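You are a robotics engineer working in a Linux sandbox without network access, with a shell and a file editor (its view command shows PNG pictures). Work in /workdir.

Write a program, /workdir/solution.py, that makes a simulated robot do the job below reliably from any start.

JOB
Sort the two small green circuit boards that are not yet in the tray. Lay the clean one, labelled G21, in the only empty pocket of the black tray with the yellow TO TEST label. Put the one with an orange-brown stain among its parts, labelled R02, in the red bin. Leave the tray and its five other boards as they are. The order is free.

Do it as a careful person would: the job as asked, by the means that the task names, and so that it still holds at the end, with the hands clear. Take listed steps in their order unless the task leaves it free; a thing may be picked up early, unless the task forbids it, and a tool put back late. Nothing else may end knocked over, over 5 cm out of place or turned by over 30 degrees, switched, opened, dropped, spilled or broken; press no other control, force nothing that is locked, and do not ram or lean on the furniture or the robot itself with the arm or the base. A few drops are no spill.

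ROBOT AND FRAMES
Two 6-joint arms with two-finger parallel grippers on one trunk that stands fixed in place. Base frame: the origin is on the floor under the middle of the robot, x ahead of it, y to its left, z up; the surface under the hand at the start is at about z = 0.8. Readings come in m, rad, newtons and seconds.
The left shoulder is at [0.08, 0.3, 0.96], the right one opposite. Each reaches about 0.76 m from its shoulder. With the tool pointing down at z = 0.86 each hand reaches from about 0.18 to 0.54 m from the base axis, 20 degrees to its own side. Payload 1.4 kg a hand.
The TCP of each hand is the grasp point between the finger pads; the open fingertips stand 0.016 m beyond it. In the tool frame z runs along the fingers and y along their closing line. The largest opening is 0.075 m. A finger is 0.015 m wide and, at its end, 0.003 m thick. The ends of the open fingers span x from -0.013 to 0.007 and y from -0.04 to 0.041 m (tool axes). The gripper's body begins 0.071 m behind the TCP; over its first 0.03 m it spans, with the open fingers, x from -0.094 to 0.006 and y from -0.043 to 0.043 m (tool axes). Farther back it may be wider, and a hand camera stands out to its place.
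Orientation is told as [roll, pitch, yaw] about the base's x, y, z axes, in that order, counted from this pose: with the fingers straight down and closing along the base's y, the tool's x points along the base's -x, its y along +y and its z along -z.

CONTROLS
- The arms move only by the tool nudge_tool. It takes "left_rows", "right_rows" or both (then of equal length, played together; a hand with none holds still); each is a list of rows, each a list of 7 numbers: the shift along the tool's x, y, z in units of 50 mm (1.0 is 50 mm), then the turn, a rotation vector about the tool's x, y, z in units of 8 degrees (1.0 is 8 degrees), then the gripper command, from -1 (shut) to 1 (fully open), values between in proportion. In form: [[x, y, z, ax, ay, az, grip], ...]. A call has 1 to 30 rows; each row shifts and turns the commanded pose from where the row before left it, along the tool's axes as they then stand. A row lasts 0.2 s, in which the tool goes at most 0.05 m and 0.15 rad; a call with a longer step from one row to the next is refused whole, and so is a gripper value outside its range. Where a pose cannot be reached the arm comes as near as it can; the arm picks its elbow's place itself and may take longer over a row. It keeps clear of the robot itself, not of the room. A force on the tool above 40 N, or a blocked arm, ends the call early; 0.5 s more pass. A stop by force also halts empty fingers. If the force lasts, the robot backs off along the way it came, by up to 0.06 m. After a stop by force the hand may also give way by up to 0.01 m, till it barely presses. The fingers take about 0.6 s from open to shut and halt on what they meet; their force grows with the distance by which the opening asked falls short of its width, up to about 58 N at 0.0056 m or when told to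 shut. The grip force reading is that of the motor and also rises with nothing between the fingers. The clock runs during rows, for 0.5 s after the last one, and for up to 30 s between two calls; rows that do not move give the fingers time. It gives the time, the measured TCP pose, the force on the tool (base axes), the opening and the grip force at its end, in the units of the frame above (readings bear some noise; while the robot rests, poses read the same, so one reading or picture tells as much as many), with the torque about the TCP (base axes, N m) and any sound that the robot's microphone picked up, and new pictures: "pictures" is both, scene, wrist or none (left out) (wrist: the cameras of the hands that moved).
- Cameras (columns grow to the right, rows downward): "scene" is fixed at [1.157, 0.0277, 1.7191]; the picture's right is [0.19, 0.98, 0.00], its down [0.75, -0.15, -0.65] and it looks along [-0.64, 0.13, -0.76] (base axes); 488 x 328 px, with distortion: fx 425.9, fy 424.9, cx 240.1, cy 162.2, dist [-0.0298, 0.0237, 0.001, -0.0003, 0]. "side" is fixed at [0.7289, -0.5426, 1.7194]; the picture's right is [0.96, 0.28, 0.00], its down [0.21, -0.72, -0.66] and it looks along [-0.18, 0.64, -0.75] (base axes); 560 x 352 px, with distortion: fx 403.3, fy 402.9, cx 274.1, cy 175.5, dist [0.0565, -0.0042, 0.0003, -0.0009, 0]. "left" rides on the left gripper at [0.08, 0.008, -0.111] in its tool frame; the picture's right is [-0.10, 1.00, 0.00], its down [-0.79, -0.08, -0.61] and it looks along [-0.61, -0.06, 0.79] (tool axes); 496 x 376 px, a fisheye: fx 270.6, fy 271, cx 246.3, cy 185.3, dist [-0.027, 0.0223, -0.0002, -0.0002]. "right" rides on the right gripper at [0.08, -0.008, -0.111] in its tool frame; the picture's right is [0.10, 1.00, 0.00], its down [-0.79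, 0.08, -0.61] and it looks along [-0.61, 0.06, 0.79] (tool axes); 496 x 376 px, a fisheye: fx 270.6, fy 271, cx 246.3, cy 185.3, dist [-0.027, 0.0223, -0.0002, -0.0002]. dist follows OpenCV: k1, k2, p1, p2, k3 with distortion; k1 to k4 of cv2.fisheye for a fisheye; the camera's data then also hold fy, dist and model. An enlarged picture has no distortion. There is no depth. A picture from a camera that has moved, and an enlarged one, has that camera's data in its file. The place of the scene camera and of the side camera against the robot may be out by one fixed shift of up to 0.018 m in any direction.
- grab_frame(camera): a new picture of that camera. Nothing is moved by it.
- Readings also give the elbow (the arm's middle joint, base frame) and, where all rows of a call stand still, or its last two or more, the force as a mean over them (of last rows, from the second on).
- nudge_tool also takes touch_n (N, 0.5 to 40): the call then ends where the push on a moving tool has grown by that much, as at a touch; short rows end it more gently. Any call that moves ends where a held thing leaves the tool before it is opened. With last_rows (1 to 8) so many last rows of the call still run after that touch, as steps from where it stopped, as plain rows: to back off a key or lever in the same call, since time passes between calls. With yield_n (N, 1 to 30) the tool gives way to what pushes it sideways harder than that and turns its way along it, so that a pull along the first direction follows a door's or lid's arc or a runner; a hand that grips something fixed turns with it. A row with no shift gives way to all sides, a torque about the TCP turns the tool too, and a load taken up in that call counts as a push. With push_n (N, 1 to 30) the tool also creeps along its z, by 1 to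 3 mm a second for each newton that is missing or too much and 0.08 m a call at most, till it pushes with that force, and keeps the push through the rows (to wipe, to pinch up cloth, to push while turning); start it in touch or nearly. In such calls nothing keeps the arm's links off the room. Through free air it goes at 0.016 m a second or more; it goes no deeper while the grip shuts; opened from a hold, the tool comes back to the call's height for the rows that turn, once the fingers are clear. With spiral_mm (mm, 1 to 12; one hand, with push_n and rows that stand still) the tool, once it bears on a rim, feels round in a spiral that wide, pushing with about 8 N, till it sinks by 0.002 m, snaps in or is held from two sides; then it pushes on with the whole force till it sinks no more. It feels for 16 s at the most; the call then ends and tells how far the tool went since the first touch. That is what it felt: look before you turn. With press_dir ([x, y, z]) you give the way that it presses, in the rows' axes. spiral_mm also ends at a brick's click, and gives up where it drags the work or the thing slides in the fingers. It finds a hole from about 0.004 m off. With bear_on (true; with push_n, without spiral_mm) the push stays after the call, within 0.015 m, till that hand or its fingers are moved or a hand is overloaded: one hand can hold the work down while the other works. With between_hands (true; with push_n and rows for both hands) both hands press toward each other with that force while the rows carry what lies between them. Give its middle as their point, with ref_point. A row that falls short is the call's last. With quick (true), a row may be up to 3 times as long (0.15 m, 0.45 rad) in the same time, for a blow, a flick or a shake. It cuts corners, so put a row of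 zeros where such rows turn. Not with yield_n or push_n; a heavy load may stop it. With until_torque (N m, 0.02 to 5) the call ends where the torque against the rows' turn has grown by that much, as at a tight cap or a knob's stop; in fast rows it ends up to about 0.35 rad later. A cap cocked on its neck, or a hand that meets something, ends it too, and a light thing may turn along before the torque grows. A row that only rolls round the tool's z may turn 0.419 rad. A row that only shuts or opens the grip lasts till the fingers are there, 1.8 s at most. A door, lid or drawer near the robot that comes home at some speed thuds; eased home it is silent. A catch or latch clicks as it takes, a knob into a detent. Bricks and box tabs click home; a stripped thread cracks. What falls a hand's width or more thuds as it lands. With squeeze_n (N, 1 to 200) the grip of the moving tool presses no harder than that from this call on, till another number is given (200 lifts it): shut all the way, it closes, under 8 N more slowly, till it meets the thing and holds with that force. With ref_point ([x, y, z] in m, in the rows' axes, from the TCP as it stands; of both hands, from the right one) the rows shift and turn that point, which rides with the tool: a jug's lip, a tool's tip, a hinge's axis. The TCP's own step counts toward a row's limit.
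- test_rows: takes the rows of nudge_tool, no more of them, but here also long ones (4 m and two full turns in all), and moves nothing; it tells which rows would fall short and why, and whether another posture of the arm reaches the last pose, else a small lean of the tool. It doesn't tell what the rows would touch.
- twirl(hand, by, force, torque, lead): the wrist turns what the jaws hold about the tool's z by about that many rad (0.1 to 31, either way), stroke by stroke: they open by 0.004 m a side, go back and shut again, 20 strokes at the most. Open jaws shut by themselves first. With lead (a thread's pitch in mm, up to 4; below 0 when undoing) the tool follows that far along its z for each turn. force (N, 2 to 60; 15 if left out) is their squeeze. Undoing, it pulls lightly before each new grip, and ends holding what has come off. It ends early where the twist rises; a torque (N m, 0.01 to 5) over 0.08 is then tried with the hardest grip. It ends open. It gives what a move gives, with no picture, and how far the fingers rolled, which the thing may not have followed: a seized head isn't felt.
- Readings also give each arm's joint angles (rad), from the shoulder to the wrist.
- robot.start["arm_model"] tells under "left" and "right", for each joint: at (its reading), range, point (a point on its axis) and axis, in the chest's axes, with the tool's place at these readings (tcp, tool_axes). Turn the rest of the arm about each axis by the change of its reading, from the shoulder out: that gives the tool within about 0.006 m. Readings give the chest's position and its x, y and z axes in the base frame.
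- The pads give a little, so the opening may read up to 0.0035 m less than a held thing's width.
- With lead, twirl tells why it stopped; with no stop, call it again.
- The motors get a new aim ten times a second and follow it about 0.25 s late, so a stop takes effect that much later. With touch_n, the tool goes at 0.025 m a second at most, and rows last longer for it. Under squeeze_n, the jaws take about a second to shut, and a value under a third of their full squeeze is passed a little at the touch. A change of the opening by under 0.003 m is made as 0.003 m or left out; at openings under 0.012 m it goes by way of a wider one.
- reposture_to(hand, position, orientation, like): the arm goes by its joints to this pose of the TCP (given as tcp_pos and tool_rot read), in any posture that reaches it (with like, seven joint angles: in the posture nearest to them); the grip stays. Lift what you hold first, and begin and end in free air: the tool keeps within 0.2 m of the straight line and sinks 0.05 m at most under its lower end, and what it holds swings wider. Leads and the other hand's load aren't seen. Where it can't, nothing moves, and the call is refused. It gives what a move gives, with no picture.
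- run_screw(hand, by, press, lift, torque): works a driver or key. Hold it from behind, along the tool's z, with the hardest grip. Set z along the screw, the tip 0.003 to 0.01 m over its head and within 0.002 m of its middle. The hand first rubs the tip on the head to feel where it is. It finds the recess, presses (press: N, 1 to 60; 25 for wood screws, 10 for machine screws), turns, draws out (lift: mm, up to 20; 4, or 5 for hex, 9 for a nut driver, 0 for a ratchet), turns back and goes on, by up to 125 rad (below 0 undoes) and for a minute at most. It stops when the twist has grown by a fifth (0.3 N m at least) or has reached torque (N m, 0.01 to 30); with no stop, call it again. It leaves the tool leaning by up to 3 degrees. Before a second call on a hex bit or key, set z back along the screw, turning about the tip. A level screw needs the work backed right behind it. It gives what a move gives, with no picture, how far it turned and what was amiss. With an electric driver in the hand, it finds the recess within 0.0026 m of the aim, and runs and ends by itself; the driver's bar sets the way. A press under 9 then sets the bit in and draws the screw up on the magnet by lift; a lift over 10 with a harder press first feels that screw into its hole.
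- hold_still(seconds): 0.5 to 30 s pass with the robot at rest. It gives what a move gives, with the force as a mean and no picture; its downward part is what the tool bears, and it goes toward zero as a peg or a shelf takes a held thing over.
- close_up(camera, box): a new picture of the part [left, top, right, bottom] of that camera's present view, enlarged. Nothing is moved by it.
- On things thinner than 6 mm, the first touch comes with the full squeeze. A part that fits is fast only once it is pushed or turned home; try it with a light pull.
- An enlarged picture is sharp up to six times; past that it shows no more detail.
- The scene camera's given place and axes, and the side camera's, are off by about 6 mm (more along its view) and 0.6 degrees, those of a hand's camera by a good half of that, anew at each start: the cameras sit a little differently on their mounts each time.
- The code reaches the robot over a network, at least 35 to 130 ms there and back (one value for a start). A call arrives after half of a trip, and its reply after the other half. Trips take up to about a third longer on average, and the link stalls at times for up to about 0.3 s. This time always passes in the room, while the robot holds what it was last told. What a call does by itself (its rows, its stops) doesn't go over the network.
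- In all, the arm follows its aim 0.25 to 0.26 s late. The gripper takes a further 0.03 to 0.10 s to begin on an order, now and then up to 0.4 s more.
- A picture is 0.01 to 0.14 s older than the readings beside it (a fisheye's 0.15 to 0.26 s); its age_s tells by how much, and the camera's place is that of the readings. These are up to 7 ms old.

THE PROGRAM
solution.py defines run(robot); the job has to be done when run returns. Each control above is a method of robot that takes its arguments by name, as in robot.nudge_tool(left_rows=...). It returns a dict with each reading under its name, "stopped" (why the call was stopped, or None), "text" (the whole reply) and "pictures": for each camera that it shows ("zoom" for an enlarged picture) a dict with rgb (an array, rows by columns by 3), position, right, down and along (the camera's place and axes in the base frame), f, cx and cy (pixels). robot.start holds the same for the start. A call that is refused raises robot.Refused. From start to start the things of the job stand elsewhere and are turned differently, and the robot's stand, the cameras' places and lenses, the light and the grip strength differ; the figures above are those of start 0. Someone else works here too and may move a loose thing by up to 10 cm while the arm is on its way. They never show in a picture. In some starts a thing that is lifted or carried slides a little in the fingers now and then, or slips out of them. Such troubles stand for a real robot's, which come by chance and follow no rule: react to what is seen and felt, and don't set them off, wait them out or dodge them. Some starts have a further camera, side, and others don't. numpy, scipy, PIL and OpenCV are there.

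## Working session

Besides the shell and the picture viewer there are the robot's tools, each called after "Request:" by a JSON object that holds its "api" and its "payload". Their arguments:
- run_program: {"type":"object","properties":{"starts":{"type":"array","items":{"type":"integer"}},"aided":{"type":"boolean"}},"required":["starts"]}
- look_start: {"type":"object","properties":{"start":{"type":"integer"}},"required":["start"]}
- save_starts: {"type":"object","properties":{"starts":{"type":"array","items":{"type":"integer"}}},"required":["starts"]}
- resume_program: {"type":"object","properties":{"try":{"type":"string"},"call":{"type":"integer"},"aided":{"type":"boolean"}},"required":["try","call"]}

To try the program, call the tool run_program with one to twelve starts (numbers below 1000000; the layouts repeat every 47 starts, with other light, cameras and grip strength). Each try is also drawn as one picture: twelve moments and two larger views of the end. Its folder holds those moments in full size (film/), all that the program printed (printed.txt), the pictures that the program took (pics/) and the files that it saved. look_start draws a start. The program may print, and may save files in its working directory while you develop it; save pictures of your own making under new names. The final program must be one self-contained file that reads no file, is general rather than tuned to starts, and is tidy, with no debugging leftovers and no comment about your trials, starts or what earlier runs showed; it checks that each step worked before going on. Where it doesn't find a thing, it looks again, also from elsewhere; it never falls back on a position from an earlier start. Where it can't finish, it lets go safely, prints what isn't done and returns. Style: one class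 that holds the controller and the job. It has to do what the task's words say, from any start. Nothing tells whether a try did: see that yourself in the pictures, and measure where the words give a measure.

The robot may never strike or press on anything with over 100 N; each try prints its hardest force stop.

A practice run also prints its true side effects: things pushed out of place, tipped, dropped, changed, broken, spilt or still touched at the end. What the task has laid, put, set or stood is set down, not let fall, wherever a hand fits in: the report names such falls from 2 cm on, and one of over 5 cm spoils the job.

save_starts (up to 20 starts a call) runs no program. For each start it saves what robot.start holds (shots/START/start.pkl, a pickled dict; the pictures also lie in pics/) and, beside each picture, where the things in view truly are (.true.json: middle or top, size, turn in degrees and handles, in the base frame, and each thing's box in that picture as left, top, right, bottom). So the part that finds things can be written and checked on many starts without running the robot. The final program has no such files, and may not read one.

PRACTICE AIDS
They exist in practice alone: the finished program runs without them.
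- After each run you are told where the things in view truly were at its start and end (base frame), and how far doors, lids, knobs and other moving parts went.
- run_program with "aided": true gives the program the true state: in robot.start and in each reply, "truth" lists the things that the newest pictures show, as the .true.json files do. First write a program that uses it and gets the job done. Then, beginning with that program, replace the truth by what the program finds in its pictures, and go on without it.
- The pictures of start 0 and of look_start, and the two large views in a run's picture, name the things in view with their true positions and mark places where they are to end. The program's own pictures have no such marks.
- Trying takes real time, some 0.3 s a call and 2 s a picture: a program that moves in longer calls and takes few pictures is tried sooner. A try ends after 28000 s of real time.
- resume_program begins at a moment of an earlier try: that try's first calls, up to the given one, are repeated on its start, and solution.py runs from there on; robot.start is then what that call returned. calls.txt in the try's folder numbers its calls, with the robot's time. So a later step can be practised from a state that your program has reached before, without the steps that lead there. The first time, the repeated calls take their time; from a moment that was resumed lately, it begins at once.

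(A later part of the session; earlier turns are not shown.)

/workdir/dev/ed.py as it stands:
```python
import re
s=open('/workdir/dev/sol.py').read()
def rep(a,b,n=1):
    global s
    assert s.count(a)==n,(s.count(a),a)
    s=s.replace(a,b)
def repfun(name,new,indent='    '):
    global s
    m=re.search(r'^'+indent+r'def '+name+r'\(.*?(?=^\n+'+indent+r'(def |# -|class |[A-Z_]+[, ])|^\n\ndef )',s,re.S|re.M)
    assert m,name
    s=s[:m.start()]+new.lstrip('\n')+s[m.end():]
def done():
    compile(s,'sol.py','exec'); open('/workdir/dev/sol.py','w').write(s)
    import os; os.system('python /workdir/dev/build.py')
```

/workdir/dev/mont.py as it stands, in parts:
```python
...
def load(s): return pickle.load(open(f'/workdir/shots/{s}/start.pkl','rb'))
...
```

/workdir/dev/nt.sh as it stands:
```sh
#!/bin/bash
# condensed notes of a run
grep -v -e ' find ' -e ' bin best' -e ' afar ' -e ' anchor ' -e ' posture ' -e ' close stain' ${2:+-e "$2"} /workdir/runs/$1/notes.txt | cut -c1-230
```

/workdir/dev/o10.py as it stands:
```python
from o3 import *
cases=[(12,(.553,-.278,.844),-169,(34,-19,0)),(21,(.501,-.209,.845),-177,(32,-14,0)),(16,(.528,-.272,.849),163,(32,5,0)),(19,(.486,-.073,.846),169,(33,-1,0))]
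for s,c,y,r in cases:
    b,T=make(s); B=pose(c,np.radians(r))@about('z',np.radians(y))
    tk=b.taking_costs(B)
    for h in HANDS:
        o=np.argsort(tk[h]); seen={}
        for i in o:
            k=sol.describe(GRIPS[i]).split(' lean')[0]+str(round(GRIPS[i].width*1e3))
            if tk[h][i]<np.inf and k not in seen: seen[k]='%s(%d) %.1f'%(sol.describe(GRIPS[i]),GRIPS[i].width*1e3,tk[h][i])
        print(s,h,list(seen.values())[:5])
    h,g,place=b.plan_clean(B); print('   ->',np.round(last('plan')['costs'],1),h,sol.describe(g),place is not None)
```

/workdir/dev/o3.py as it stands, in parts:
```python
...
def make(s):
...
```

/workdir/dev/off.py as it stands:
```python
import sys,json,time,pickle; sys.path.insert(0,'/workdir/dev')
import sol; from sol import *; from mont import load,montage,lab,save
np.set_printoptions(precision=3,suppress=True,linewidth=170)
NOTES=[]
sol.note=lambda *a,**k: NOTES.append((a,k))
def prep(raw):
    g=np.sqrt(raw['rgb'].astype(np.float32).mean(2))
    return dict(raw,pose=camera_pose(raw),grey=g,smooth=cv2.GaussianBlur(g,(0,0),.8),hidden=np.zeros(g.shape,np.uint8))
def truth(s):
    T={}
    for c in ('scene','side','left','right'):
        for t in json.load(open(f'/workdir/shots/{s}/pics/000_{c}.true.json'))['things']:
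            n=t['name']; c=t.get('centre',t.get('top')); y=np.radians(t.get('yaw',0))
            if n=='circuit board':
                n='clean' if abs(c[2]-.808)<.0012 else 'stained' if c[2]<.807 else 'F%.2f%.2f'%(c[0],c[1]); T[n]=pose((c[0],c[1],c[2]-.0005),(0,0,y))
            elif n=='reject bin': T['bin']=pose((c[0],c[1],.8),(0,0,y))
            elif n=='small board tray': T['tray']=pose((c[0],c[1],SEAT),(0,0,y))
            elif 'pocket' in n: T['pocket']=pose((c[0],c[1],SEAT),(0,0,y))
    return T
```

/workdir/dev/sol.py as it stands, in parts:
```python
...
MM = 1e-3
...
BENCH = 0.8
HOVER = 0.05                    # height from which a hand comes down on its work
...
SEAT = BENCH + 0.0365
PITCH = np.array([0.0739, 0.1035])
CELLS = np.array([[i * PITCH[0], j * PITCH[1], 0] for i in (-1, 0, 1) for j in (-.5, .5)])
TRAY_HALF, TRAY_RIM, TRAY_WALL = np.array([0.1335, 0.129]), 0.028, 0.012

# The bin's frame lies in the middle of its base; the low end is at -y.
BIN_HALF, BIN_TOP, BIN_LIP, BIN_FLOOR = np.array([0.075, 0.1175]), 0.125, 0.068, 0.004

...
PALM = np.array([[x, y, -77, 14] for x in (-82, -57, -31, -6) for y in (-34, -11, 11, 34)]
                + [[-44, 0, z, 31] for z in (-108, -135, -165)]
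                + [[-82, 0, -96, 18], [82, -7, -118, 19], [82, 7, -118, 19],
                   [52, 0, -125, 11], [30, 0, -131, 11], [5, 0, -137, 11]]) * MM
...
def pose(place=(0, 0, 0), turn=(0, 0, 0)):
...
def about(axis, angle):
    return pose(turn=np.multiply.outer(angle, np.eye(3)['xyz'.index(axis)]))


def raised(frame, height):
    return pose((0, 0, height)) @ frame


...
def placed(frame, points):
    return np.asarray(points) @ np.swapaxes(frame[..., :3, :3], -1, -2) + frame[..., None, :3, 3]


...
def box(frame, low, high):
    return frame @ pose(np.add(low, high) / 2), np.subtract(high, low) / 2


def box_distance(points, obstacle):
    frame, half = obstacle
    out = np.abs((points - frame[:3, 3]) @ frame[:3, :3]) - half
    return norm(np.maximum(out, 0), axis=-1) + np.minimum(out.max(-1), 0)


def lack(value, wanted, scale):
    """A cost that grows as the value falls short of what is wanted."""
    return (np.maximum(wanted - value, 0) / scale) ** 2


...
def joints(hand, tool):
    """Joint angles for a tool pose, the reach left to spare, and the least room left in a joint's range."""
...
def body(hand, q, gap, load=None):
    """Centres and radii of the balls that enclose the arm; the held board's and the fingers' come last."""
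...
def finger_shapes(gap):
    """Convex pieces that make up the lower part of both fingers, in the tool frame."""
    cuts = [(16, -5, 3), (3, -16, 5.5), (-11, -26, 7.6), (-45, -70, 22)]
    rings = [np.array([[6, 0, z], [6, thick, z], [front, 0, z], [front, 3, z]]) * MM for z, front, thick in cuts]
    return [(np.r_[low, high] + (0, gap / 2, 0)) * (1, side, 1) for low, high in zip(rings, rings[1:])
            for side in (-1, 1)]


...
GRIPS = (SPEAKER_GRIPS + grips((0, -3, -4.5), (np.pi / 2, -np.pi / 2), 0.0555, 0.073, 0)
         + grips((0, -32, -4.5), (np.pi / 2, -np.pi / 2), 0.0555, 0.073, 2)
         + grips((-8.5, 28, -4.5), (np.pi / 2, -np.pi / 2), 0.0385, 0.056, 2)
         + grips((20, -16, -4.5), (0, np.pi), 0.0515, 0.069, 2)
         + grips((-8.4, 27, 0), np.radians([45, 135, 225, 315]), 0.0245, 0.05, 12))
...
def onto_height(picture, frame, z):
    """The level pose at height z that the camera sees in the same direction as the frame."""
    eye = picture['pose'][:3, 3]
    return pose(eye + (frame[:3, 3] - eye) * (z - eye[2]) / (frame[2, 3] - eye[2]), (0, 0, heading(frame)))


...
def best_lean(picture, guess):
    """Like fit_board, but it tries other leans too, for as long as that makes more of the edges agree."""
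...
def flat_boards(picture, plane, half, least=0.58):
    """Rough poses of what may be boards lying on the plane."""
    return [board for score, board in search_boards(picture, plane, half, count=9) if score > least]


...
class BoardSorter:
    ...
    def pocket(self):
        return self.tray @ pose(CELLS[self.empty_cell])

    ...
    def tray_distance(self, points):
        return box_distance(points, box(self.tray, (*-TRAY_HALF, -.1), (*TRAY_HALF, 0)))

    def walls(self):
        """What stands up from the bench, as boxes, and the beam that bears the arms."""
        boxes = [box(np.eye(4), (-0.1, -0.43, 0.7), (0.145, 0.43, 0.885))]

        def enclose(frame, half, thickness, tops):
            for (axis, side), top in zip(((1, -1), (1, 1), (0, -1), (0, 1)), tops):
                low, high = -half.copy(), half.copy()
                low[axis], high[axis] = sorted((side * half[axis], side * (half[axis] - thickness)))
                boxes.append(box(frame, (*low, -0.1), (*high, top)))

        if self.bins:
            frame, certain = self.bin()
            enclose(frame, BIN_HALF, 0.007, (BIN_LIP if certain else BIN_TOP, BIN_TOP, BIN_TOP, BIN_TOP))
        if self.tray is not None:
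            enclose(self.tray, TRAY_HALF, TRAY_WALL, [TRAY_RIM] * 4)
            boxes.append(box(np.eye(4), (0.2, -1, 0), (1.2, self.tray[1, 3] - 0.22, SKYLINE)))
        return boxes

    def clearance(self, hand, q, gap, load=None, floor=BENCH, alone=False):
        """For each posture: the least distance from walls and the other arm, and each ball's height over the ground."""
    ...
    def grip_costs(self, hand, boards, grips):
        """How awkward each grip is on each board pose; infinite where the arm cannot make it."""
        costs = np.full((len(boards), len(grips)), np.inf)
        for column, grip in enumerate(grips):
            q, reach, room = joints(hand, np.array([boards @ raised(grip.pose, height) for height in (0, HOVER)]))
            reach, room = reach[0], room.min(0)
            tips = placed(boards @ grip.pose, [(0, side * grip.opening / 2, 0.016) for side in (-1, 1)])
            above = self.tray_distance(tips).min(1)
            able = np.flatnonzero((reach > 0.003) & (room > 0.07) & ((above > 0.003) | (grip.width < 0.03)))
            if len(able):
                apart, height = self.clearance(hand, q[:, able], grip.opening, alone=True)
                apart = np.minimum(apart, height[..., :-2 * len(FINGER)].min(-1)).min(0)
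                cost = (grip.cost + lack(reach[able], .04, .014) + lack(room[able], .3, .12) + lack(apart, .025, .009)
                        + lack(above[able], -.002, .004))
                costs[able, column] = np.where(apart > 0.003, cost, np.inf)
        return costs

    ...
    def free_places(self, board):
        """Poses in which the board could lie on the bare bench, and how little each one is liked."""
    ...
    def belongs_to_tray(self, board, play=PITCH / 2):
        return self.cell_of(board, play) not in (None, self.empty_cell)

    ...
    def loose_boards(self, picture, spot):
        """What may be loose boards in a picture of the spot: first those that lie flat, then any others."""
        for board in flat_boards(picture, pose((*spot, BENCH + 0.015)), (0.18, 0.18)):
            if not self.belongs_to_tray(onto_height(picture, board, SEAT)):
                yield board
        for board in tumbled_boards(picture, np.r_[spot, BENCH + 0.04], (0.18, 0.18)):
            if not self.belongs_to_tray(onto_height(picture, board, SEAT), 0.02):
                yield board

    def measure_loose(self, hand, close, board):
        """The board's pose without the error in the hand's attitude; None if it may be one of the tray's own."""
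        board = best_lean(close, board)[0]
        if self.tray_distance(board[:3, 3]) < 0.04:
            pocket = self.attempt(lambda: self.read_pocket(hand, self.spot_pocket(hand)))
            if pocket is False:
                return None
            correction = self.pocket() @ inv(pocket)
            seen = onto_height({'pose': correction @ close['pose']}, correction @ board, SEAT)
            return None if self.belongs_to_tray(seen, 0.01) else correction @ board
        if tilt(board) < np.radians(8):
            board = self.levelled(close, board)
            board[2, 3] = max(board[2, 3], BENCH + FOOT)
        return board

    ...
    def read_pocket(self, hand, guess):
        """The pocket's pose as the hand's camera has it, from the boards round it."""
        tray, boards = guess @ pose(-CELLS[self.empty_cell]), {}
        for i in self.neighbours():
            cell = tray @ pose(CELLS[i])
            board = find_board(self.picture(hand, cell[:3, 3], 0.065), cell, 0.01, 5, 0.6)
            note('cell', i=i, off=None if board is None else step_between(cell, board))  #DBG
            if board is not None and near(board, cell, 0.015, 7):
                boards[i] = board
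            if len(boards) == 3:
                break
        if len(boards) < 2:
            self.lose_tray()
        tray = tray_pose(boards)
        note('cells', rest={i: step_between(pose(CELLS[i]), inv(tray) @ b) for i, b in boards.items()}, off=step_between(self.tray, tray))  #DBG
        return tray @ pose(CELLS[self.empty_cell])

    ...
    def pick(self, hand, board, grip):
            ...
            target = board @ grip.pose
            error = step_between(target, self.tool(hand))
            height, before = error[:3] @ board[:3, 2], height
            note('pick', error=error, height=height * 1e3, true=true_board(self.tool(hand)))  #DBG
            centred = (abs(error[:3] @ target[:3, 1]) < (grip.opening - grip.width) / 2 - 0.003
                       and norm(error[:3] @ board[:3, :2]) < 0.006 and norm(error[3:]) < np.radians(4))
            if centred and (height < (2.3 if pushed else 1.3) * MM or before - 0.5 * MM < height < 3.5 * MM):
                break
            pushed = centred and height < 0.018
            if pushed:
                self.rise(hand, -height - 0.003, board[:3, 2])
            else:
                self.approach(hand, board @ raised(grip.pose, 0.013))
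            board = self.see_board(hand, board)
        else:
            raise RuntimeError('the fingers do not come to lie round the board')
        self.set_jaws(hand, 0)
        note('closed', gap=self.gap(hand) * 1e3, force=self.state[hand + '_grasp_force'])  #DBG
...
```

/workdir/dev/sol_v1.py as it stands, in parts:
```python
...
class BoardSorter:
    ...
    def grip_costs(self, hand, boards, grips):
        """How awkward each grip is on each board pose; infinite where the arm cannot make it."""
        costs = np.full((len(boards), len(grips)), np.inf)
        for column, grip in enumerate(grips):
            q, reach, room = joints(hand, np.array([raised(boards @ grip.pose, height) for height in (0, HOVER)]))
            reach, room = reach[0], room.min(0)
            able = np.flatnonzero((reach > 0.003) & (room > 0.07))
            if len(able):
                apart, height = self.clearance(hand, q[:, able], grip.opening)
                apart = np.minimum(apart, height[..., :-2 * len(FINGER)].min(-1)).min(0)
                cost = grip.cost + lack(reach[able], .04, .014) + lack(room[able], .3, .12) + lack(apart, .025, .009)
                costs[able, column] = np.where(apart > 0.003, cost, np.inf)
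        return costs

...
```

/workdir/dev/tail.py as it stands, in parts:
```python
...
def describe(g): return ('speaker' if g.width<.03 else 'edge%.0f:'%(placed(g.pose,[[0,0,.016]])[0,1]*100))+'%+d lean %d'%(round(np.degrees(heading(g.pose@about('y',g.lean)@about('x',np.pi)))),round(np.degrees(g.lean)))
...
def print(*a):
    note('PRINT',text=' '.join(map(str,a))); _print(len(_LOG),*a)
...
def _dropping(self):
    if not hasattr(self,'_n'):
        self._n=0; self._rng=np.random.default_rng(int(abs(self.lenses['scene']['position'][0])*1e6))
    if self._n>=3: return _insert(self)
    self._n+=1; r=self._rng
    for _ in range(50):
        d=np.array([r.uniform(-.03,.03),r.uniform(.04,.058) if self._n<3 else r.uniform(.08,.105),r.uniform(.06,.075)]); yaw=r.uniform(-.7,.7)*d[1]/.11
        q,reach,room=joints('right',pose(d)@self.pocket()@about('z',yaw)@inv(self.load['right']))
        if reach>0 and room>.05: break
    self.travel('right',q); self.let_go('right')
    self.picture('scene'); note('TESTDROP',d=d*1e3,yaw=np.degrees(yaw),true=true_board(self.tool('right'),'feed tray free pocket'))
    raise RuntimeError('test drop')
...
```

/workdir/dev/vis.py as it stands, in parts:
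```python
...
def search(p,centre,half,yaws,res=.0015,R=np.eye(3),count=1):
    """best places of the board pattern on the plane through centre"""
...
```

View /workdir/view/d3.png

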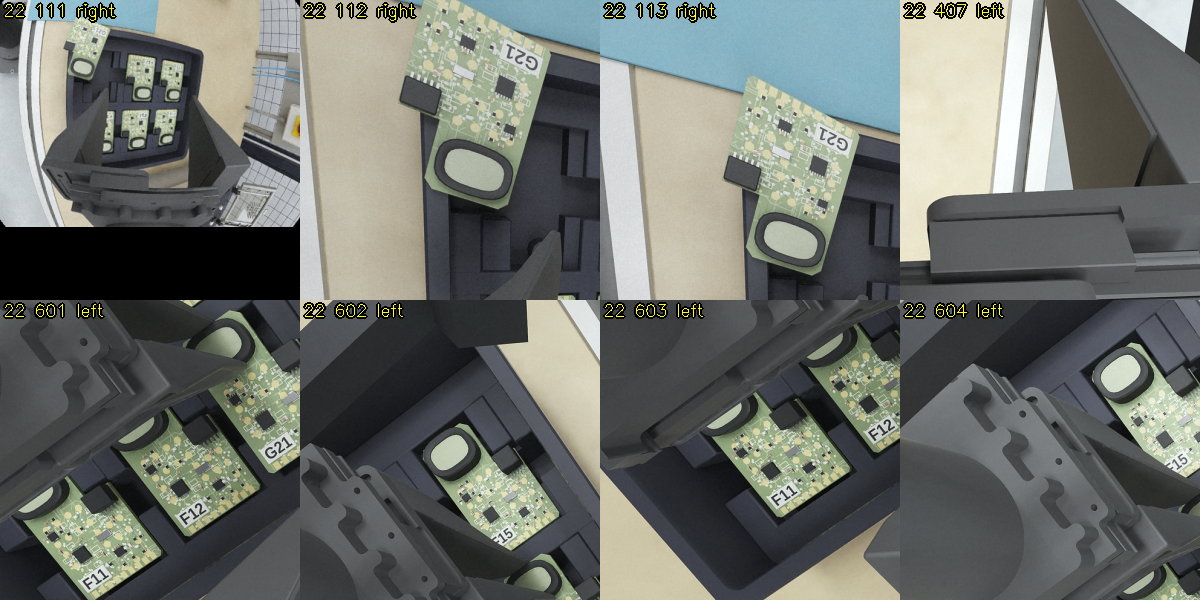

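```bash
cd /workdir/dev; python - <<'EOF'
import glob,re,numpy as np
A=[];B=[]
for r in sorted(glob.glob('../runs/01[1245]_*')):
    prev=None;seq=[];app=False
    for l in open(r+'/notes.txt'):
        if ' approach ' in l: app=True
        if ' pick ' in l:
            h=float(re.search('height=([-\d.e+]+)',l).group(1))
            if prev is not None and prev<30: (B if app else A).append(h)
            prev=h; app=False
        if ' closed ' in l or 'PRINT' in l: prev=None
print('after push',np.sort(A)[-8:],len(A)); print('after 2nd approach',np.sort(B))
EOF
cat > e11.py <<'EOF'
from ed import *
rep("""        for board in flat_boards(picture, pose((*spot, BENCH + 0.015)), (0.18, 0.18)):
            if not self.belongs_to_tray(onto_height(picture, board, SEAT)):
                yield board
""","""        for z, play in ((BENCH + 0.015, PITCH / 2), (SEAT + TRAY_RIM, 0.025)):
            for board in flat_boards(picture, pose((*spot, z)), (0.18, 0.18)):
                if not self.belongs_to_tray(onto_height(picture, board, SEAT), play):
                    yield board
""")
rep("""if it may be one of the tray's own.\"\"\"
        board = best_lean(close, board)[0]
""","""unless it is surely a loose one.\"\"\"
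        board, share = best_lean(close, board)
        if share < 0.55 or not BENCH - 0.04 < board[2, 3] < BENCH + 0.11:
            return None
""")
rep("cell, 0.01, 5, 0.6)","cell, 0.01, 5, 0.4)")
rep("""            tips = placed(boards @ grip.pose, [(0, side * grip.opening / 2, 0.016) for side in (-1, 1)])
            above = self.tray_distance(tips).min(1)
            able = np.flatnonzero((reach > 0.003) & (room > 0.07) & ((above > 0.003) | (grip.width < 0.03)))
            if len(able):
""","""            able = np.flatnonzero((reach > 0.003) & (room > 0.07))
            if len(able):
                fingers = placed(boards[able] @ grip.pose, np.concatenate(finger_shapes(grip.opening)[:4]))
                free = np.maximum(self.tray_distance(fingers), self.pocket_depth(fingers)).min(1)
""")
rep("+ lack(above[able], -.002, .004))","+ lack(free, .002, .002))")
rep("""    def walls(self):
""","""    def pocket_depth(self, points):
        \"\"\"How far the points lie within the hollow of the empty pocket.\"\"\"
        return -np.min([box_distance(points, box(self.pocket(), *hollow)) for hollow in POCKET_HOLLOWS], 0)

    def walls(self):
""")
rep("""TRAY_HALF, TRAY_RIM, TRAY_WALL = np.array([0.1335, 0.129]), 0.028, 0.012
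""","""TRAY_HALF, TRAY_RIM, TRAY_WALL = np.array([0.1335, 0.129]), 0.028, 0.012
POCKET_HOLLOWS = np.array([[[-24, -38, -18], [24, 11, 50]], [[-24, 0, -18], [7, 21, 50]],
                           [[-43, -16, -18], [43, 10, 50]]]) * MM
""")
rep("""            pushed = centred and height < 0.018
""","""            if before < 0.03 and height > (0.006 if pushed else 0.019):
                self.lag[hand] = 0
                raise RuntimeError('something is in the way of the fingers')
            pushed = centred and height < 0.018
""")
done()
EOF
python e11.py; sed -i 's/^cases=.*/cases=[(12,(.553,-.278,.844),-169,(34,-19,0)),(21,(.501,-.209,.845),-177,(32,-14,0)),(16,(.528,-.272,.849),163,(32,5,0)),(19,(.486,-.073,.846),169,(33,-1,0)),(12,(.562,-.282,.840),118,(15,-15,0)),(12,(.547,-.299,.852),-115,(-29,18,0)),(16,(.549,-.265,.853),131,(31,3,0)),(16,(.540,-.298,.8365),180,(0,0,0)),(16,(.55,-.29,.844),170,(0,0,0))]/' o10.py; python o10.py | cut -c1-200 | grep -v 'left \[\]'
```

```text
after push [2.   2.17 2.26 2.39 2.49 2.66 2.89 3.86] 82
after 2nd approach [ 7.8   8.42  8.52 10.3  10.6  11.2  11.3  11.6  11.8  11.9  12.2  12.5
 12.6  12.8  12.9  13.1  13.2  13.2  13.4  13.4  13.7  13.7  13.7  14.2
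 14.3  14.4  14.5  14.8  16.   16.4  16.9 ]
1526 lines
unused: []
12 right ['speaker+0 lean 0(24) 15.4', 'speaker-45 lean 20(24) 29.3', 'speaker+45 lean -20(24) 35.9', 'speaker-135 lean 25(24) 36.2']
   -> [32.8  inf 24.3] right speaker+0 lean 0 True
21 right ['edge3:-90 lean 40(38) 8.2', 'edge3:+90 lean -20(38) 9.8', 'speaker+0 lean 5(24) 10.2', 'speaker-45 lean 20(24) 30.9', 'speaker+45 lean -20(24) 31.5']
   -> [12.3  inf 18.1] right speaker+0 lean 5 False
16 right ['speaker+0 lean 15(24) 12.8', 'speaker+45 lean 15(24) 39.0']
   -> [14.8  inf 20.5] right speaker+0 lean 15 False
19 right ['edge-2:+0 lean -5(51) 6.9', 'speaker+0 lean -5(24) 20.7', 'speaker+45 lean 5(24) 43.3']
   -> [29.4  inf 99. ] right speaker+0 lean 10 False
12 right ['edge-2:+0 lean 20(51) 8.3', 'edge-1:+90 lean 20(55) 13.8', 'speaker+0 lean -5(24) 18.9', 'edge3:+90 lean 5(38) 19.8', 'edge2:+90 lean 10(38) 23.1']
   -> [ inf  inf 17.6] right edge-2:+0 lean 20 True
12 right ['speaker-45 lean 40(24) 14.7']
   -> [ inf  inf 35.1] right speaker-45 lean 40 True
16 right ['speaker+0 lean 20(24) 3.0', 'edge-4:+90 lean 25(55) 5.1', 'edge2:+90 lean 15(38) 5.1', 'edge-1:+90 lean 25(55) 5.5', 'edge-2:+0 lean 25(51) 6.0']
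   -> [5.] right speaker+0 lean 20 False
16 right ['speaker+0 lean 20(24) 2.0', 'speaker-45 lean 15(24) 13.5', 'speaker+45 lean 20(24) 13.6', 'edge3:+90 lean 0(38) 18.0', 'edge3:-90 lean 20(38) 19.4']
   -> [4.] right speaker+0 lean 20 False
16 right ['speaker+0 lean 15(24) 0.8', 'edge-1:+90 lean 30(55) 5.1', 'edge-1:-90 lean -10(55) 5.6', 'edge-4:-90 lean -15(55) 6.0', 'edge-0:-90 lean -5(55) 6.2']
   -> [2.8] right speaker+0 lean 15 False<stdin>:8: SyntaxWarning: invalid escape sequence '\d'
```

```bash
cd /workdir/dev; sed -i 's/lack(free, .002, .002))/lack(free, .001, .001))/' sol.py; cat > o11.py <<'EOF'
from o3 import *
cases=[(12,(.553,-.278,.844),-169,(34,-19,0)),(16,(.528,-.272,.849),163,(32,5,0)),(19,(.486,-.073,.846),169,(33,-1,0))]
names=['fore']*4+['wrist']*4+['palm']*len(PALM)+['f%d'%i for i in range(12)]*2
for s,c,y,r in cases:
    b,T=make(s); B=pose(c,np.radians(r))@about('z',np.radians(y))
    for g in GRIPS[30:150]:
        if round(np.degrees(g.lean))%20: continue
        q,reach,room=joints('right',np.array([B@raised(g.pose,h) for h in (0,HOVER)]))
        if reach[0]<.003 or room.min()<.07: continue
        cen,rad=body('right',q[0],g.opening); d=np.min([box_distance(cen,w) for w in b.walls()],0)-rad
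        h=b.clearance('right',q[0],g.opening,alone=True)[1][:-24]
        f=placed(B@g.pose,np.concatenate(finger_shapes(g.opening)[:4])); free=np.maximum(b.tray_distance(f),b.pocket_depth(f)).min()
        if min(d.min(),h.min())>-.006: print(s,sol.describe(g),int(g.width*1e3),'wall %.0f %s h %.0f free %.0f'%(d.min()*1e3,names[d.argmin()],h.min()*1e3,free*1e3))
    pl,dl=b.free_places(B); print(len(pl),np.unique(pl[:,:2,3].round(2),axis=0).min(0),np.unique(pl[:,:2,3].round(2),axis=0).max(0))
EOF
python o11.py
```

```text
12 edge-3:-90 lean 40 55 wall -6 f3 h 78 free 3
12 edge3:+90 lean -20 38 wall 0 f8 h 50 free -3
12 edge3:+90 lean 0 38 wall -0 f8 h 37 free -3
12 edge3:-90 lean 0 38 wall 1 f8 h -1 free -10
12 edge3:-90 lean 20 38 wall -0 f8 h 33 free -3
12 edge3:-90 lean 40 38 wall 1 f8 h 52 free -3
12 edge-2:+0 lean 20 51 wall -6 f0 h 36 free 0
684 [ 0.45 -0.14] [0.73 0.18]
16 edge-2:+0 lean 20 51 wall 0 f3 h 73 free 3
612 [ 0.45 -0.14] [0.73 0.14]
19 edge-3:+90 lean 0 55 wall 1 f0 h 72 free 16
19 edge-4:+90 lean 20 55 wall 2 palm h 24 free 19
19 edge3:+90 lean -20 38 wall 2 f5 h 63 free -1
19 edge3:+90 lean 0 38 wall -2 f5 h 39 free -1
19 edge-2:+0 lean 0 51 wall 5 f5 h 55 free 0
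19 edge-2:+0 lean 20 51 wall -3 f5 h 62 free 1
360 [0.49 0.06] [0.73 0.18]
```

```bash
cd /workdir/dev; sed -i 's/costs\[able, column\] = np.where(apart > 0.003, cost, np.inf)/costs[able, column] = np.where(apart > -0.002, cost, np.inf)/' sol.py; python o10.py | cut -c1-150 | grep -v 'left \[\]' | head -14; sed -i 's/if self._n>=3: return/if self._n>=2: return/' tail_drop.py; cp tail_drop.py tail.py; python build.py
```

```text
12 right ['edge3:-90 lean 30(38) 14.0', 'edge3:+90 lean -20(38) 23.6', 'speaker+0 lean 0(24) 45.5', 'speaker-45 lean 30(24) 48.2', 'speaker-135 lean 2
   -> [62.5  inf 24.9] right edge3:-90 lean 30 True
21 right ['edge3:-90 lean 40(38) 8.4', 'edge-3:+90 lean -10(55) 9.2', 'edge-3:-90 lean 25(55) 9.5', 'edge-4:+90 lean 10(55) 9.7', 'edge3:+90 lean -20(
   -> [30.5  inf 18.1] right edge-3:+90 lean -5 True
16 right ['edge-2:+0 lean 15(51) 8.8', 'speaker+0 lean 15(24) 30.9', 'speaker-45 lean 35(24) 80.3', 'speaker+45 lean 15(24) 90.0']
   -> [33.3  inf 18.3] right edge-2:+0 lean 15 True
19 right ['edge-2:+0 lean -5(51) 6.6', 'edge-4:+90 lean 15(55) 8.3', 'edge-3:+90 lean 5(55) 8.9', 'edge3:+90 lean -15(38) 11.6', 'speaker+0 lean -10(2
   -> [ 88.3   inf 166.5] right speaker+0 lean 10 False
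12 right ['edge-2:+0 lean 15(51) 8.2', 'edge-2:+180 lean -10(51) 11.7', 'edge-1:+90 lean 15(55) 15.9', 'speaker+135 lean -20(24) 21.1', 'speaker+0 lea
   -> [43.3  inf 17.5] right edge-2:+0 lean 15 True
12 right ['speaker-45 lean 40(24) 14.6']
   -> [ inf  inf 35.2] right speaker-45 lean 40 True
16 right ['speaker+0 lean 20(24) 3.0', 'edge-4:+90 lean 25(55) 5.1', 'edge2:+90 lean 15(38) 5.1', 'edge-1:+90 lean 25(55) 5.5', 'edge-2:+0 lean 25(51)
   -> [5.2] right speaker+0 lean 20 False
1526 lines
unused: []
```

Request:
{"api": "run_program", "payload": {"starts": [12,21,22,23,24], "aided": true}}

```text
start 12: the program ran to its end; ended at 932 s after 378 calls; force stops 0; side effects: board g tipped; board g was dropped, not set down; picture: runs/018_start12/film.png
truly, at the start (base frame, m): circuit board middle [0.517, -0.085, 0.808], turned 166.0 degrees; feed tray free pocket top [0.546, -0.302, 0.832], turned 180.0 degrees; circuit board middle [0.427, 0.091, 0.805], turned 173.0 degrees; reject bin middle [0.801, 0.067, 0.862], turned 119.0 degrees; circuit board middle [0.547, -0.406, 0.837], turned 180.0 degrees; circuit board middle [0.62, -0.302, 0.837], turned 180.0 degrees; small board tray middle [0.62, -0.354, 0.832], turned 180.0 degrees; circuit board middle [0.62, -0.405, 0.837], turned -180.0 degrees; rework mat middle [0.53, -0.104, 0.801], turned 180.0 degrees; circuit board middle [0.694, -0.303, 0.837], turned 180.0 degrees; circuit board middle [0.693, -0.405, 0.837], turned -180.0 degrees; nest brush middle [0.77, 0.38, 0.824], turned -168.0 degrees
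truly, at the end (base frame, m): circuit board middle [0.574, -0.306, 0.838], turned -101.0 degrees; feed tray free pocket top [0.546, -0.302, 0.832], turned -180.0 degrees; circuit board middle [0.841, 0.103, 0.809], turned -64.0 degrees; reject bin middle [0.801, 0.067, 0.863], turned 119.0 degrees; circuit board middle [0.547, -0.406, 0.837], turned 180.0 degrees; circuit board middle [0.62, -0.405, 0.837], turned -180.0 degrees; small board tray middle [0.62, -0.354, 0.832], turned -180.0 degrees
truly, parts that move: near tester start button slides from 0 (shut) to 4 (open) mm: -0 at the start, -0 to -0 on the way, -0 at the end; near tester power switch turns from 0 (shut) to 90 (open) degrees: 90 at the start, 90 to 90 on the way, 90 at the end; tray clamp air switch turns from 0 (shut) to 90 (open) degrees: 0 at the start, 0 to 0 on the way, 0 at the end
77 Trouble: test drop.
130 Trouble: the board is not to be seen.
184 Trouble: the board is not to be seen.
228 Trouble: the board is not to be seen.
280 Trouble: the board is not to be seen.
335 Trouble: the board is not to be seen.
378 Trouble: the board is not to be seen.
379 Not done: The clean board is not in its pocket.
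calls 379 pictures 262 real 1484 s cpu 572

start 21: the program ran to its end; ended at 436 s after 318 calls; force stops 0; side effects: none; picture: runs/018_start21/film.png
truly, at the start (base frame, m): circuit board middle [0.501, -0.025, 0.808], turned -27.0 degrees; feed tray free pocket top [0.496, -0.234, 0.832], turned 180.0 degrees; circuit board middle [0.423, 0.17, 0.805], turned 118.0 degrees; reject bin middle [0.74, 0.201, 0.862], turned -21.0 degrees; circuit board middle [0.497, -0.338, 0.837], turned 180.0 degrees; small board tray middle [0.57, -0.286, 0.832], turned 180.0 degrees; circuit board middle [0.57, -0.337, 0.837], turned -180.0 degrees; circuit board middle [0.57, -0.234, 0.837], turned 180.0 degrees; circuit board middle [0.643, -0.337, 0.837], turned -180.0 degrees; circuit board middle [0.644, -0.235, 0.837], turned 180.0 degrees; rework mat middle [0.48, -0.036, 0.801], turned 180.0 degrees; nest brush middle [0.72, 0.43, 0.824], turned -168.0 degrees; near tester start button middle [0.602, -0.682, 0.931], slid to -0.0 (shut 0.0, open 0.004)
truly, at the end (base frame, m): circuit board middle [0.496, -0.233, 0.837], turned -180.0 degrees; feed tray free pocket top [0.497, -0.235, 0.832], turned -180.0 degrees; circuit board middle [0.725, 0.182, 0.809], turned 51.0 degrees; reject bin middle [0.74, 0.201, 0.863], turned -21.0 degrees; circuit board middle [0.497, -0.338, 0.837], turned 180.0 degrees; circuit board middle [0.57, -0.338, 0.837], turned -180.0 degrees; near tester start button middle [0.602, -0.682, 0.931], slid to -0.0 (shut 0.0, open 0.004); small board tray middle [0.57, -0.287, 0.832], turned -180.0 degrees; near tester reset button middle [0.602, -0.728, 0.931], slid to -0.0 (shut 0.0, open 0.004);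 circuit board middle [0.57, -0.234, 0.837], turned 180.0 degrees
truly, parts that move: near tester start button slides from 0 (shut) to 4 (open) mm: -0 at the start, -0 to -0 on the way, -0 at the end; near tester reset button slides from 0 (shut) to 4 (open) mm: -0 at the start, -0 to -0 on the way, -0 at the end; near tester power switch turns from 0 (shut) to 90 (open) degrees: 90 at the start, 90 to 90 on the way, 90 at the end; tray clamp air switch turns from 0 (shut) to 90 (open) degrees: 0 at the start, 0 to 0 on the way, 0 at the end
101 Trouble: test drop.
128 Trouble: something is in the way of the fingers.
156 Trouble: the board slipped out of the fingers.
218 Trouble: test drop.
calls 319 pictures 170 real 711 s cpu 116

start 22: the program ran to its end; ended at 632 s after 471 calls; force stops 0; side effects: none; picture: runs/018_start22/film.png
truly, at the start (base frame, m): circuit board middle [0.344, -0.038, 0.808], turned 96.0 degrees; feed tray free pocket top [0.415, -0.198, 0.832], turned 180.0 degrees; circuit board middle [0.285, 0.283, 0.805], turned 8.0 degrees; reject bin middle [0.655, 0.199, 0.862], turned -102.0 degrees; circuit board middle [0.416, -0.302, 0.837], turned 180.0 degrees; circuit board middle [0.489, -0.301, 0.837], turned -180.0 degrees; small board tray middle [0.489, -0.25, 0.832], turned 180.0 degrees; circuit board middle [0.489, -0.198, 0.837], turned 180.0 degrees; circuit board middle [0.562, -0.301, 0.837], turned -180.0 degrees; circuit board middle [0.563, -0.199, 0.837], turned 180.0 degrees; nest brush middle [0.67, 0.43, 0.824], turned -168.0 degrees; rework mat middle [0.399, 0.0, 0.801], turned 180.0 degrees; near tester start button middle [0.552, -0.682, 0.931], slid to -0.0 (shut 0.0, open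 0.004); near tester power switch middle [0.616, -0.673, 0.936], turned to 90.0 degrees (shut 0.0, open 90.0)
truly, at the end (base frame, m): circuit board middle [0.418, -0.191, 0.837], turned 178.0 degrees; feed tray free pocket top [0.417, -0.192, 0.832], turned 180.0 degrees; circuit board middle [0.625, 0.189, 0.809], turned -35.0 degrees; reject bin middle [0.655, 0.199, 0.863], turned -102.0 degrees; circuit board middle [0.417, -0.296, 0.837], turned 180.0 degrees; circuit board middle [0.489, -0.296, 0.837], turned 180.0 degrees; small board tray middle [0.49, -0.245, 0.832], turned 180.0 degrees; near tester start button middle [0.552, -0.682, 0.931], slid to -0.0 (shut 0.0, open 0.004); circuit board middle [0.563, -0.297, 0.837], turned -180.0 degrees; circuit board middle [0.491, -0.193, 0.837], turned 179.0 degrees; near tester reset button middle [0.552, -0.728, 0.931], slid to -0.0 (shut 0.0, open 0.004); near tester power switch middle [0.616, -0.673, 0.936], turned to 90.0 degrees (shut 0.0, open 90.0); circuit board middle [0.564, -0.194, 0.837], turned 179.0 degrees
truly, parts that move: near tester start button slides from 0 (shut) to 4 (open) mm: -0 at the start, -0 to -0 on the way, -0 at the end; near tester power switch turns from 0 (shut) to 90 (open) degrees: 90 at the start, 90 to 90 on the way, 90 at the end; near tester reset button slides from 0 (shut) to 4 (open) mm: -0 at the start, -0 to -0 on the way, -0 at the end
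26 Trouble: the board is not where it was.
123 Trouble: test drop.
155 Trouble: test drop.
207 Trouble: the fingers do not come to lie round the board.
244 Trouble: something is in the way of the fingers.
278 Trouble: something is in the way of the fingers.
316 Trouble: something is in the way of the fingers.
357 Trouble: something is in the way of the fingers.
calls 472 pictures 296 real 1044 s cpu 250

start 23: the program ran to its end; ended at 423 s after 255 calls; force stops 0; side effects: board g tipped; board g was dropped, not set down; picture: runs/018_start23/film.png
truly, at the start (base frame, m): circuit board middle [0.467, 0.077, 0.808], turned -179.0 degrees; feed tray free pocket top [0.556, -0.148, 0.832], turned 180.0 degrees; circuit board middle [0.368, 0.196, 0.805], turned -8.0 degrees; reject bin middle [0.635, 0.296, 0.862], turned -151.0 degrees; circuit board middle [0.557, -0.252, 0.837], turned 180.0 degrees; circuit board middle [0.63, -0.251, 0.837], turned -180.0 degrees; small board tray middle [0.63, -0.2, 0.832], turned 180.0 degrees; circuit board middle [0.63, -0.148, 0.837], turned 180.0 degrees; rework mat middle [0.54, 0.05, 0.801], turned -180.0 degrees; circuit board middle [0.703, -0.251, 0.837], turned -180.0 degrees; circuit board middle [0.704, -0.149, 0.837], turned 180.0 degrees; nest brush middle [0.72, 0.48, 0.824], turned -168.0 degrees; near tester start button middle [0.602, -0.632, 0.931], slid to -0.0 (shut 0.0, open 0.004); near tester power switch middle [0.666, -0.623, 0.936], turned to 90.0 degrees (shut 0.0, open 90.0); near tester reset button middle [0.602, -0.678, 0.931], slid to -0.0 (shut 0.0, open 0.004)
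truly, at the end (base frame, m): circuit board middle [0.568, -0.12, 0.846], turned -159.0 degrees; feed tray free pocket top [0.56, -0.145, 0.832], turned 180.0 degrees; circuit board middle [0.607, 0.327, 0.809], turned 119.0 degrees; reject bin middle [0.635, 0.296, 0.863], turned -151.0 degrees; near tester start button middle [0.602, -0.632, 0.931], slid to -0.0 (shut 0.0, open 0.004); circuit board middle [0.56, -0.249, 0.837], turned 179.0 degrees; near tester reset button middle [0.602, -0.678, 0.931], slid to -0.0 (shut 0.0, open 0.004)
truly, parts that move: near tester start button slides from 0 (shut) to 4 (open) mm: -0 at the start, -0 to -0 on the way, -0 at the end; near tester power switch turns from 0 (shut) to 90 (open) degrees: 90 at the start, 90 to 90 on the way, 90 at the end; near tester reset button slides from 0 (shut) to 4 (open) mm: -0 at the start, -0 to -0 on the way, -0 at the end; near tester probe nest slides from 0 (shut) to 4 (open) mm: -0 at the start, -0 to -0 on the way, -0 at the end; main switch turns from 0 (shut) to 90 (open) degrees: 90 at the start, 90 to 90 on the way, 90 at the end
77 Trouble: test drop.
117 Trouble: the fingers do not come to lie round the board.
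141 Trouble: something is in the way of the fingers.
167 Trouble: something is in the way of the fingers.
196 Trouble: something is in the way of the fingers.
224 Trouble: something is in the way of the fingers.
253 Trouble: something is in the way of the fingers.
256 Not done: The clean board is not in its pocket.
calls 256 pictures 151 real 684 s cpu 147

start 24: the program ran to its end; ended at 423 s after 301 calls; force stops 0; side effects: none; picture: runs/018_start24/film.png
truly, at the start (base frame, m): circuit board middle [0.4, 0.041, 0.808], turned -99.0 degrees; feed tray free pocket top [0.488, -0.198, 0.832], turned 180.0 degrees; circuit board middle [0.407, 0.25, 0.805], turned -166.0 degrees; reject bin middle [0.752, 0.236, 0.862], turned -99.0 degrees; circuit board middle [0.489, -0.302, 0.837], turned 180.0 degrees; circuit board middle [0.562, -0.301, 0.837], turned -180.0 degrees; small board tray middle [0.562, -0.25, 0.832], turned 180.0 degrees; circuit board middle [0.562, -0.198, 0.837], turned 180.0 degrees; circuit board middle [0.635, -0.301, 0.837], turned -180.0 degrees; circuit board middle [0.636, -0.199, 0.837], turned 180.0 degrees; nest brush middle [0.67, 0.43, 0.824], turned -168.0 degrees; rework mat middle [0.472, 0.0, 0.801], turned -180.0 degrees; near tester start button middle [0.552, -0.682, 0.931], slid to -0.0 (shut 0.0, open 0.004); near tester power switch middle [0.616, -0.673, 0.936], turned to 90.0 degrees (shut 0.0, open 90.0)
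truly, at the end (base frame, m): circuit board middle [0.492, -0.196, 0.837], turned 179.0 degrees; feed tray free pocket top [0.491, -0.198, 0.832], turned 179.0 degrees; circuit board middle [0.699, 0.257, 0.809], turned 30.0 degrees; reject bin middle [0.752, 0.236, 0.863], turned -99.0 degrees; circuit board middle [0.49, -0.302, 0.837], turned 179.0 degrees; near tester start button middle [0.552, -0.682, 0.931], slid to -0.0 (shut 0.0, open 0.004); circuit board middle [0.563, -0.302, 0.837], turned 179.0 degrees; near tester power switch middle [0.616, -0.673, 0.936], turned to 90.0 degrees (shut 0.0, open 90.0); small board tray middle [0.564, -0.251, 0.832], turned 179.0 degrees
truly, parts that move: near tester start button slides from 0 (shut) to 4 (open) mm: -0 at the start, -0 to -0 on the way, -0 at the end; near tester power switch turns from 0 (shut) to 90 (open) degrees: 90 at the start, 90 to 90 on the way, 90 at the end; near tester probe nest slides from 0 (shut) to 4 (open) mm: -0 at the start, -0 to -0 on the way, -0 at the end; main switch turns from 0 (shut) to 90 (open) degrees: 90 at the start, 90 to 90 on the way, 90 at the end; near tester reset button slides from 0 (shut) to 4 (open) mm: -0 at the start, -0 to -0 on the way, -0 at the end; spray bottle trigger turns from 0 (shut) to 20 (open) degrees: -0 at the start, -0 to -0 on the way, -0 at the end; tray clamp air switch turns from 0 (shut) to 90 (open) degrees: 0 at the start, 0 to 0 on the way, 0 at the end
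30 Trouble: the board is not where it was.
109 Trouble: test drop.
135 Trouble: the board is not where it was.
197 Trouble: test drop.
calls 302 pictures 166 real 680 s cpu 95
```

```bash
cd /workdir/dev; f(){ ./nt.sh $1 ' travel ' | awk -v a=$2 -v b=$3 '$1>=a && $1<=b' | cut -c1-130 | grep -e TEST -e located -e ' plan' -e PRINT -e closed $4 $5 | sed 's/ bin=.*//; s/lag=.*//; s/place=.*//;s/ true=\[ [0-9]*\. .*//'; echo; }; f 018_start12 70 130; f 018_start23 70 200 -e pick; f 018_start22 150 400 | grep -v -e PRINT; python - <<'EOF'
import pickle
L=pickle.load(open('/workdir/runs/018_start12/log.pkl','rb'))
print([(i,k['camera'][0],n[0]) for i,(n,k,o) in enumerate(L) if o.get('pictures') and 76<i<100])
EOF
```

```text
 72 closed gap=23.5 force=33.1
 77 TESTDROP d=[-4.9 47.4 75] yaw=-6.48 true=[-28.   4.   6.] y-101.0 t169
 77 PRINT text=Trouble: test drop.
130 PRINT text=Trouble: the board is not to be seen.

 71 pick error=(1.8 1.1 1.6|0.4 -0.2 -0.0) height=1.51 true=[467.  77. 808.] y-179.0 t0
 72 closed gap=23.6 force=31.4
 77 TESTDROP d=[26.9 40.5 68.5] yaw=13.6 true=[ -7. -20.  15.] y-172.0 t58
 77 PRINT text=Trouble: test drop.
 96 located board=<0.5570 -0.1241 0.8455 y-152.5 t57.5> error=(-6.0 3.9 -1.5|44.6 -36.8 17.8)
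 96 plan costs=[73.7 inf 35.9] hand=right grip=speaker+45 lean -20 
 99 pick error=(-25.4 -36.6 27.4|0.0 1.9 0.8) height=52.3
102 pick error=(-5.3 -9.6 8.3|-0.4 0.4 -0.1) height=13.6
104 pick error=(2.8 -6.0 1.6|-0.2 0.2 -0.3) height=3.95
106 pick error=(1.4 -10.5 -1.0|10.6 -6.7 -5.7) height=5.67
110 pick error=(-5.1 -5.9 9.0|3.6 -2.8 2.0) height=11.7
113 pick error=(-4.9 -7.5 8.4|-0.0 -0.2 -0.2) height=12.2
115 pick error=(0.9 -6.3 2.8|-0.5 0.1 -0.3) height=5.6
117 PRINT text=Trouble: the fingers do not come to lie round the board.
133 located board=<0.5580 -0.1189 0.8450 y-148.6 t41.2> error=(-8.0 3.1 -1.0|36.2 -19.8 9.9)
133 plan costs=[27.3 inf 13.2] hand=right grip=speaker+0 lean -5 
136 pick error=(-21.7 -29.3 37.0|-0.1 2.5 1.8) height=51.6
139 pick error=(-1.5 -6.4 11.7|-0.2 -0.6 -0.2) height=13
141 pick error=(4.3 -5.2 11.4|0.1 -1.3 -0.7) height=10.2
141 PRINT text=Trouble: something is in the way of the fingers.
159 located board=<0.5580 -0.1189 0.8450 y-148.7 t41.3> error=(-8.0 2.1 -1.0|36.3 -19.7 9.9)
159 plan costs=[27.4 inf 15.2] hand=right grip=speaker+0 lean -5 
162 pick error=(-23.1 -29.7 36.7|0.0 2.7 1.7) height=52.1
165 pick error=(-3.1 -6.7 16.2|-0.3 -0.3 -0.7) height=17
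167 pick error=(3.2 -5.6 11.8|0.1 -0.6 -1.1) height=11.1
167 PRINT text=Trouble: something is in the way of the fingers.
185 located board=<0.5581 -0.1189 0.8454 y-148.7 t41.1> error=(-8.9 2.1 -0.6|36.2 -19.6 9.8)
185 plan costs=[26.6 inf 17.4] hand=right grip=speaker+0 lean -5 
188 pick error=(-23.7 -30.6 37.4|-0.3 2.7 1.9) height=53.4
191 pick error=(-2.6 -5.6 17.8|-0.3 -0.7 -0.4) height=17.4
194 pick error=(-2.8 -6.9 11.5|0.1 -0.2 -0.0) height=13.5
196 pick error=(0.4 -6.2 11.8|0.5 -0.2 -0.8) height=12.3
196 PRINT text=Trouble: something is in the way of the fingers.

150 closed gap=24 force=32.3
155 TESTDROP d=[8.08 40.1 61] yaw=-14.6
183 located board=<0.3858 -0.1736 0.8469 y-173.7 t35.9> error=(-15.2 -2.6 -1.1|35.1 7.3 3.1)
183 plan costs=[26.6 inf 13.8] hand=right grip=edge-2:+0 lean 0 
236 located board=<0.3859 -0.1709 0.8472 y-170.9 t37.7> error=(-15.1 -1.9 -0.8|36.9 8.0 3.9)
236 plan costs=[11.1 inf 14.8] hand=right grip=speaker+0 lean 5 n=1098
270 located board=<0.3857 -0.1707 0.8468 y-170.9 t37.4> error=(-15.3 -1.7 -1.2|36.6 7.7 4.0)
270 plan costs=[13.4 inf 16.8] hand=right grip=speaker+0 lean 5 n=1098
308 located board=<0.3858 -0.1709 0.8474 y-170.9 t37.7> error=(-15.2 -2.9 -0.6|36.9 8.0 3.9)
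308 plan costs=[14.4 inf 16.6] hand=right grip=speaker+0 lean 10 n=1098
349 located board=<0.3857 -0.1709 0.8474 y-171.0 t37.6> error=(-15.3 -2.9 -0.6|36.8 8.1 3.9)
349 plan costs=[16 inf 16.6] hand=right grip=speaker+0 lean 10 n=1098
386 located board=<0.3859 -0.1708 0.8470 y-171.0 t37.5> error=(-15.1 -2.8 -1.0|36.7 7.9 3.9)
386 plan costs=[18.9 inf 16.6] hand=right grip=edge3:+90 lean -15 

[(79, 's', 'g'), (80, 's', 'g'), (81, 's', 'c'), (82, 's', 'c'), (83, 's', 'c'), (84, 's', 'c'), (85, 's', 'c'), (87, 'r', 'g'), (88, 'r', 'c'), (89, 'r', 'c'), (92, 'r', 'g'), (93, 'r', 'c'), (94, 'r', 'c'), (95, 'r', 'c'), (96, 'r', 'c'), (97, 'r', 'c'), (98, 'r', 'c'), (99, 'r', 'c')]
```

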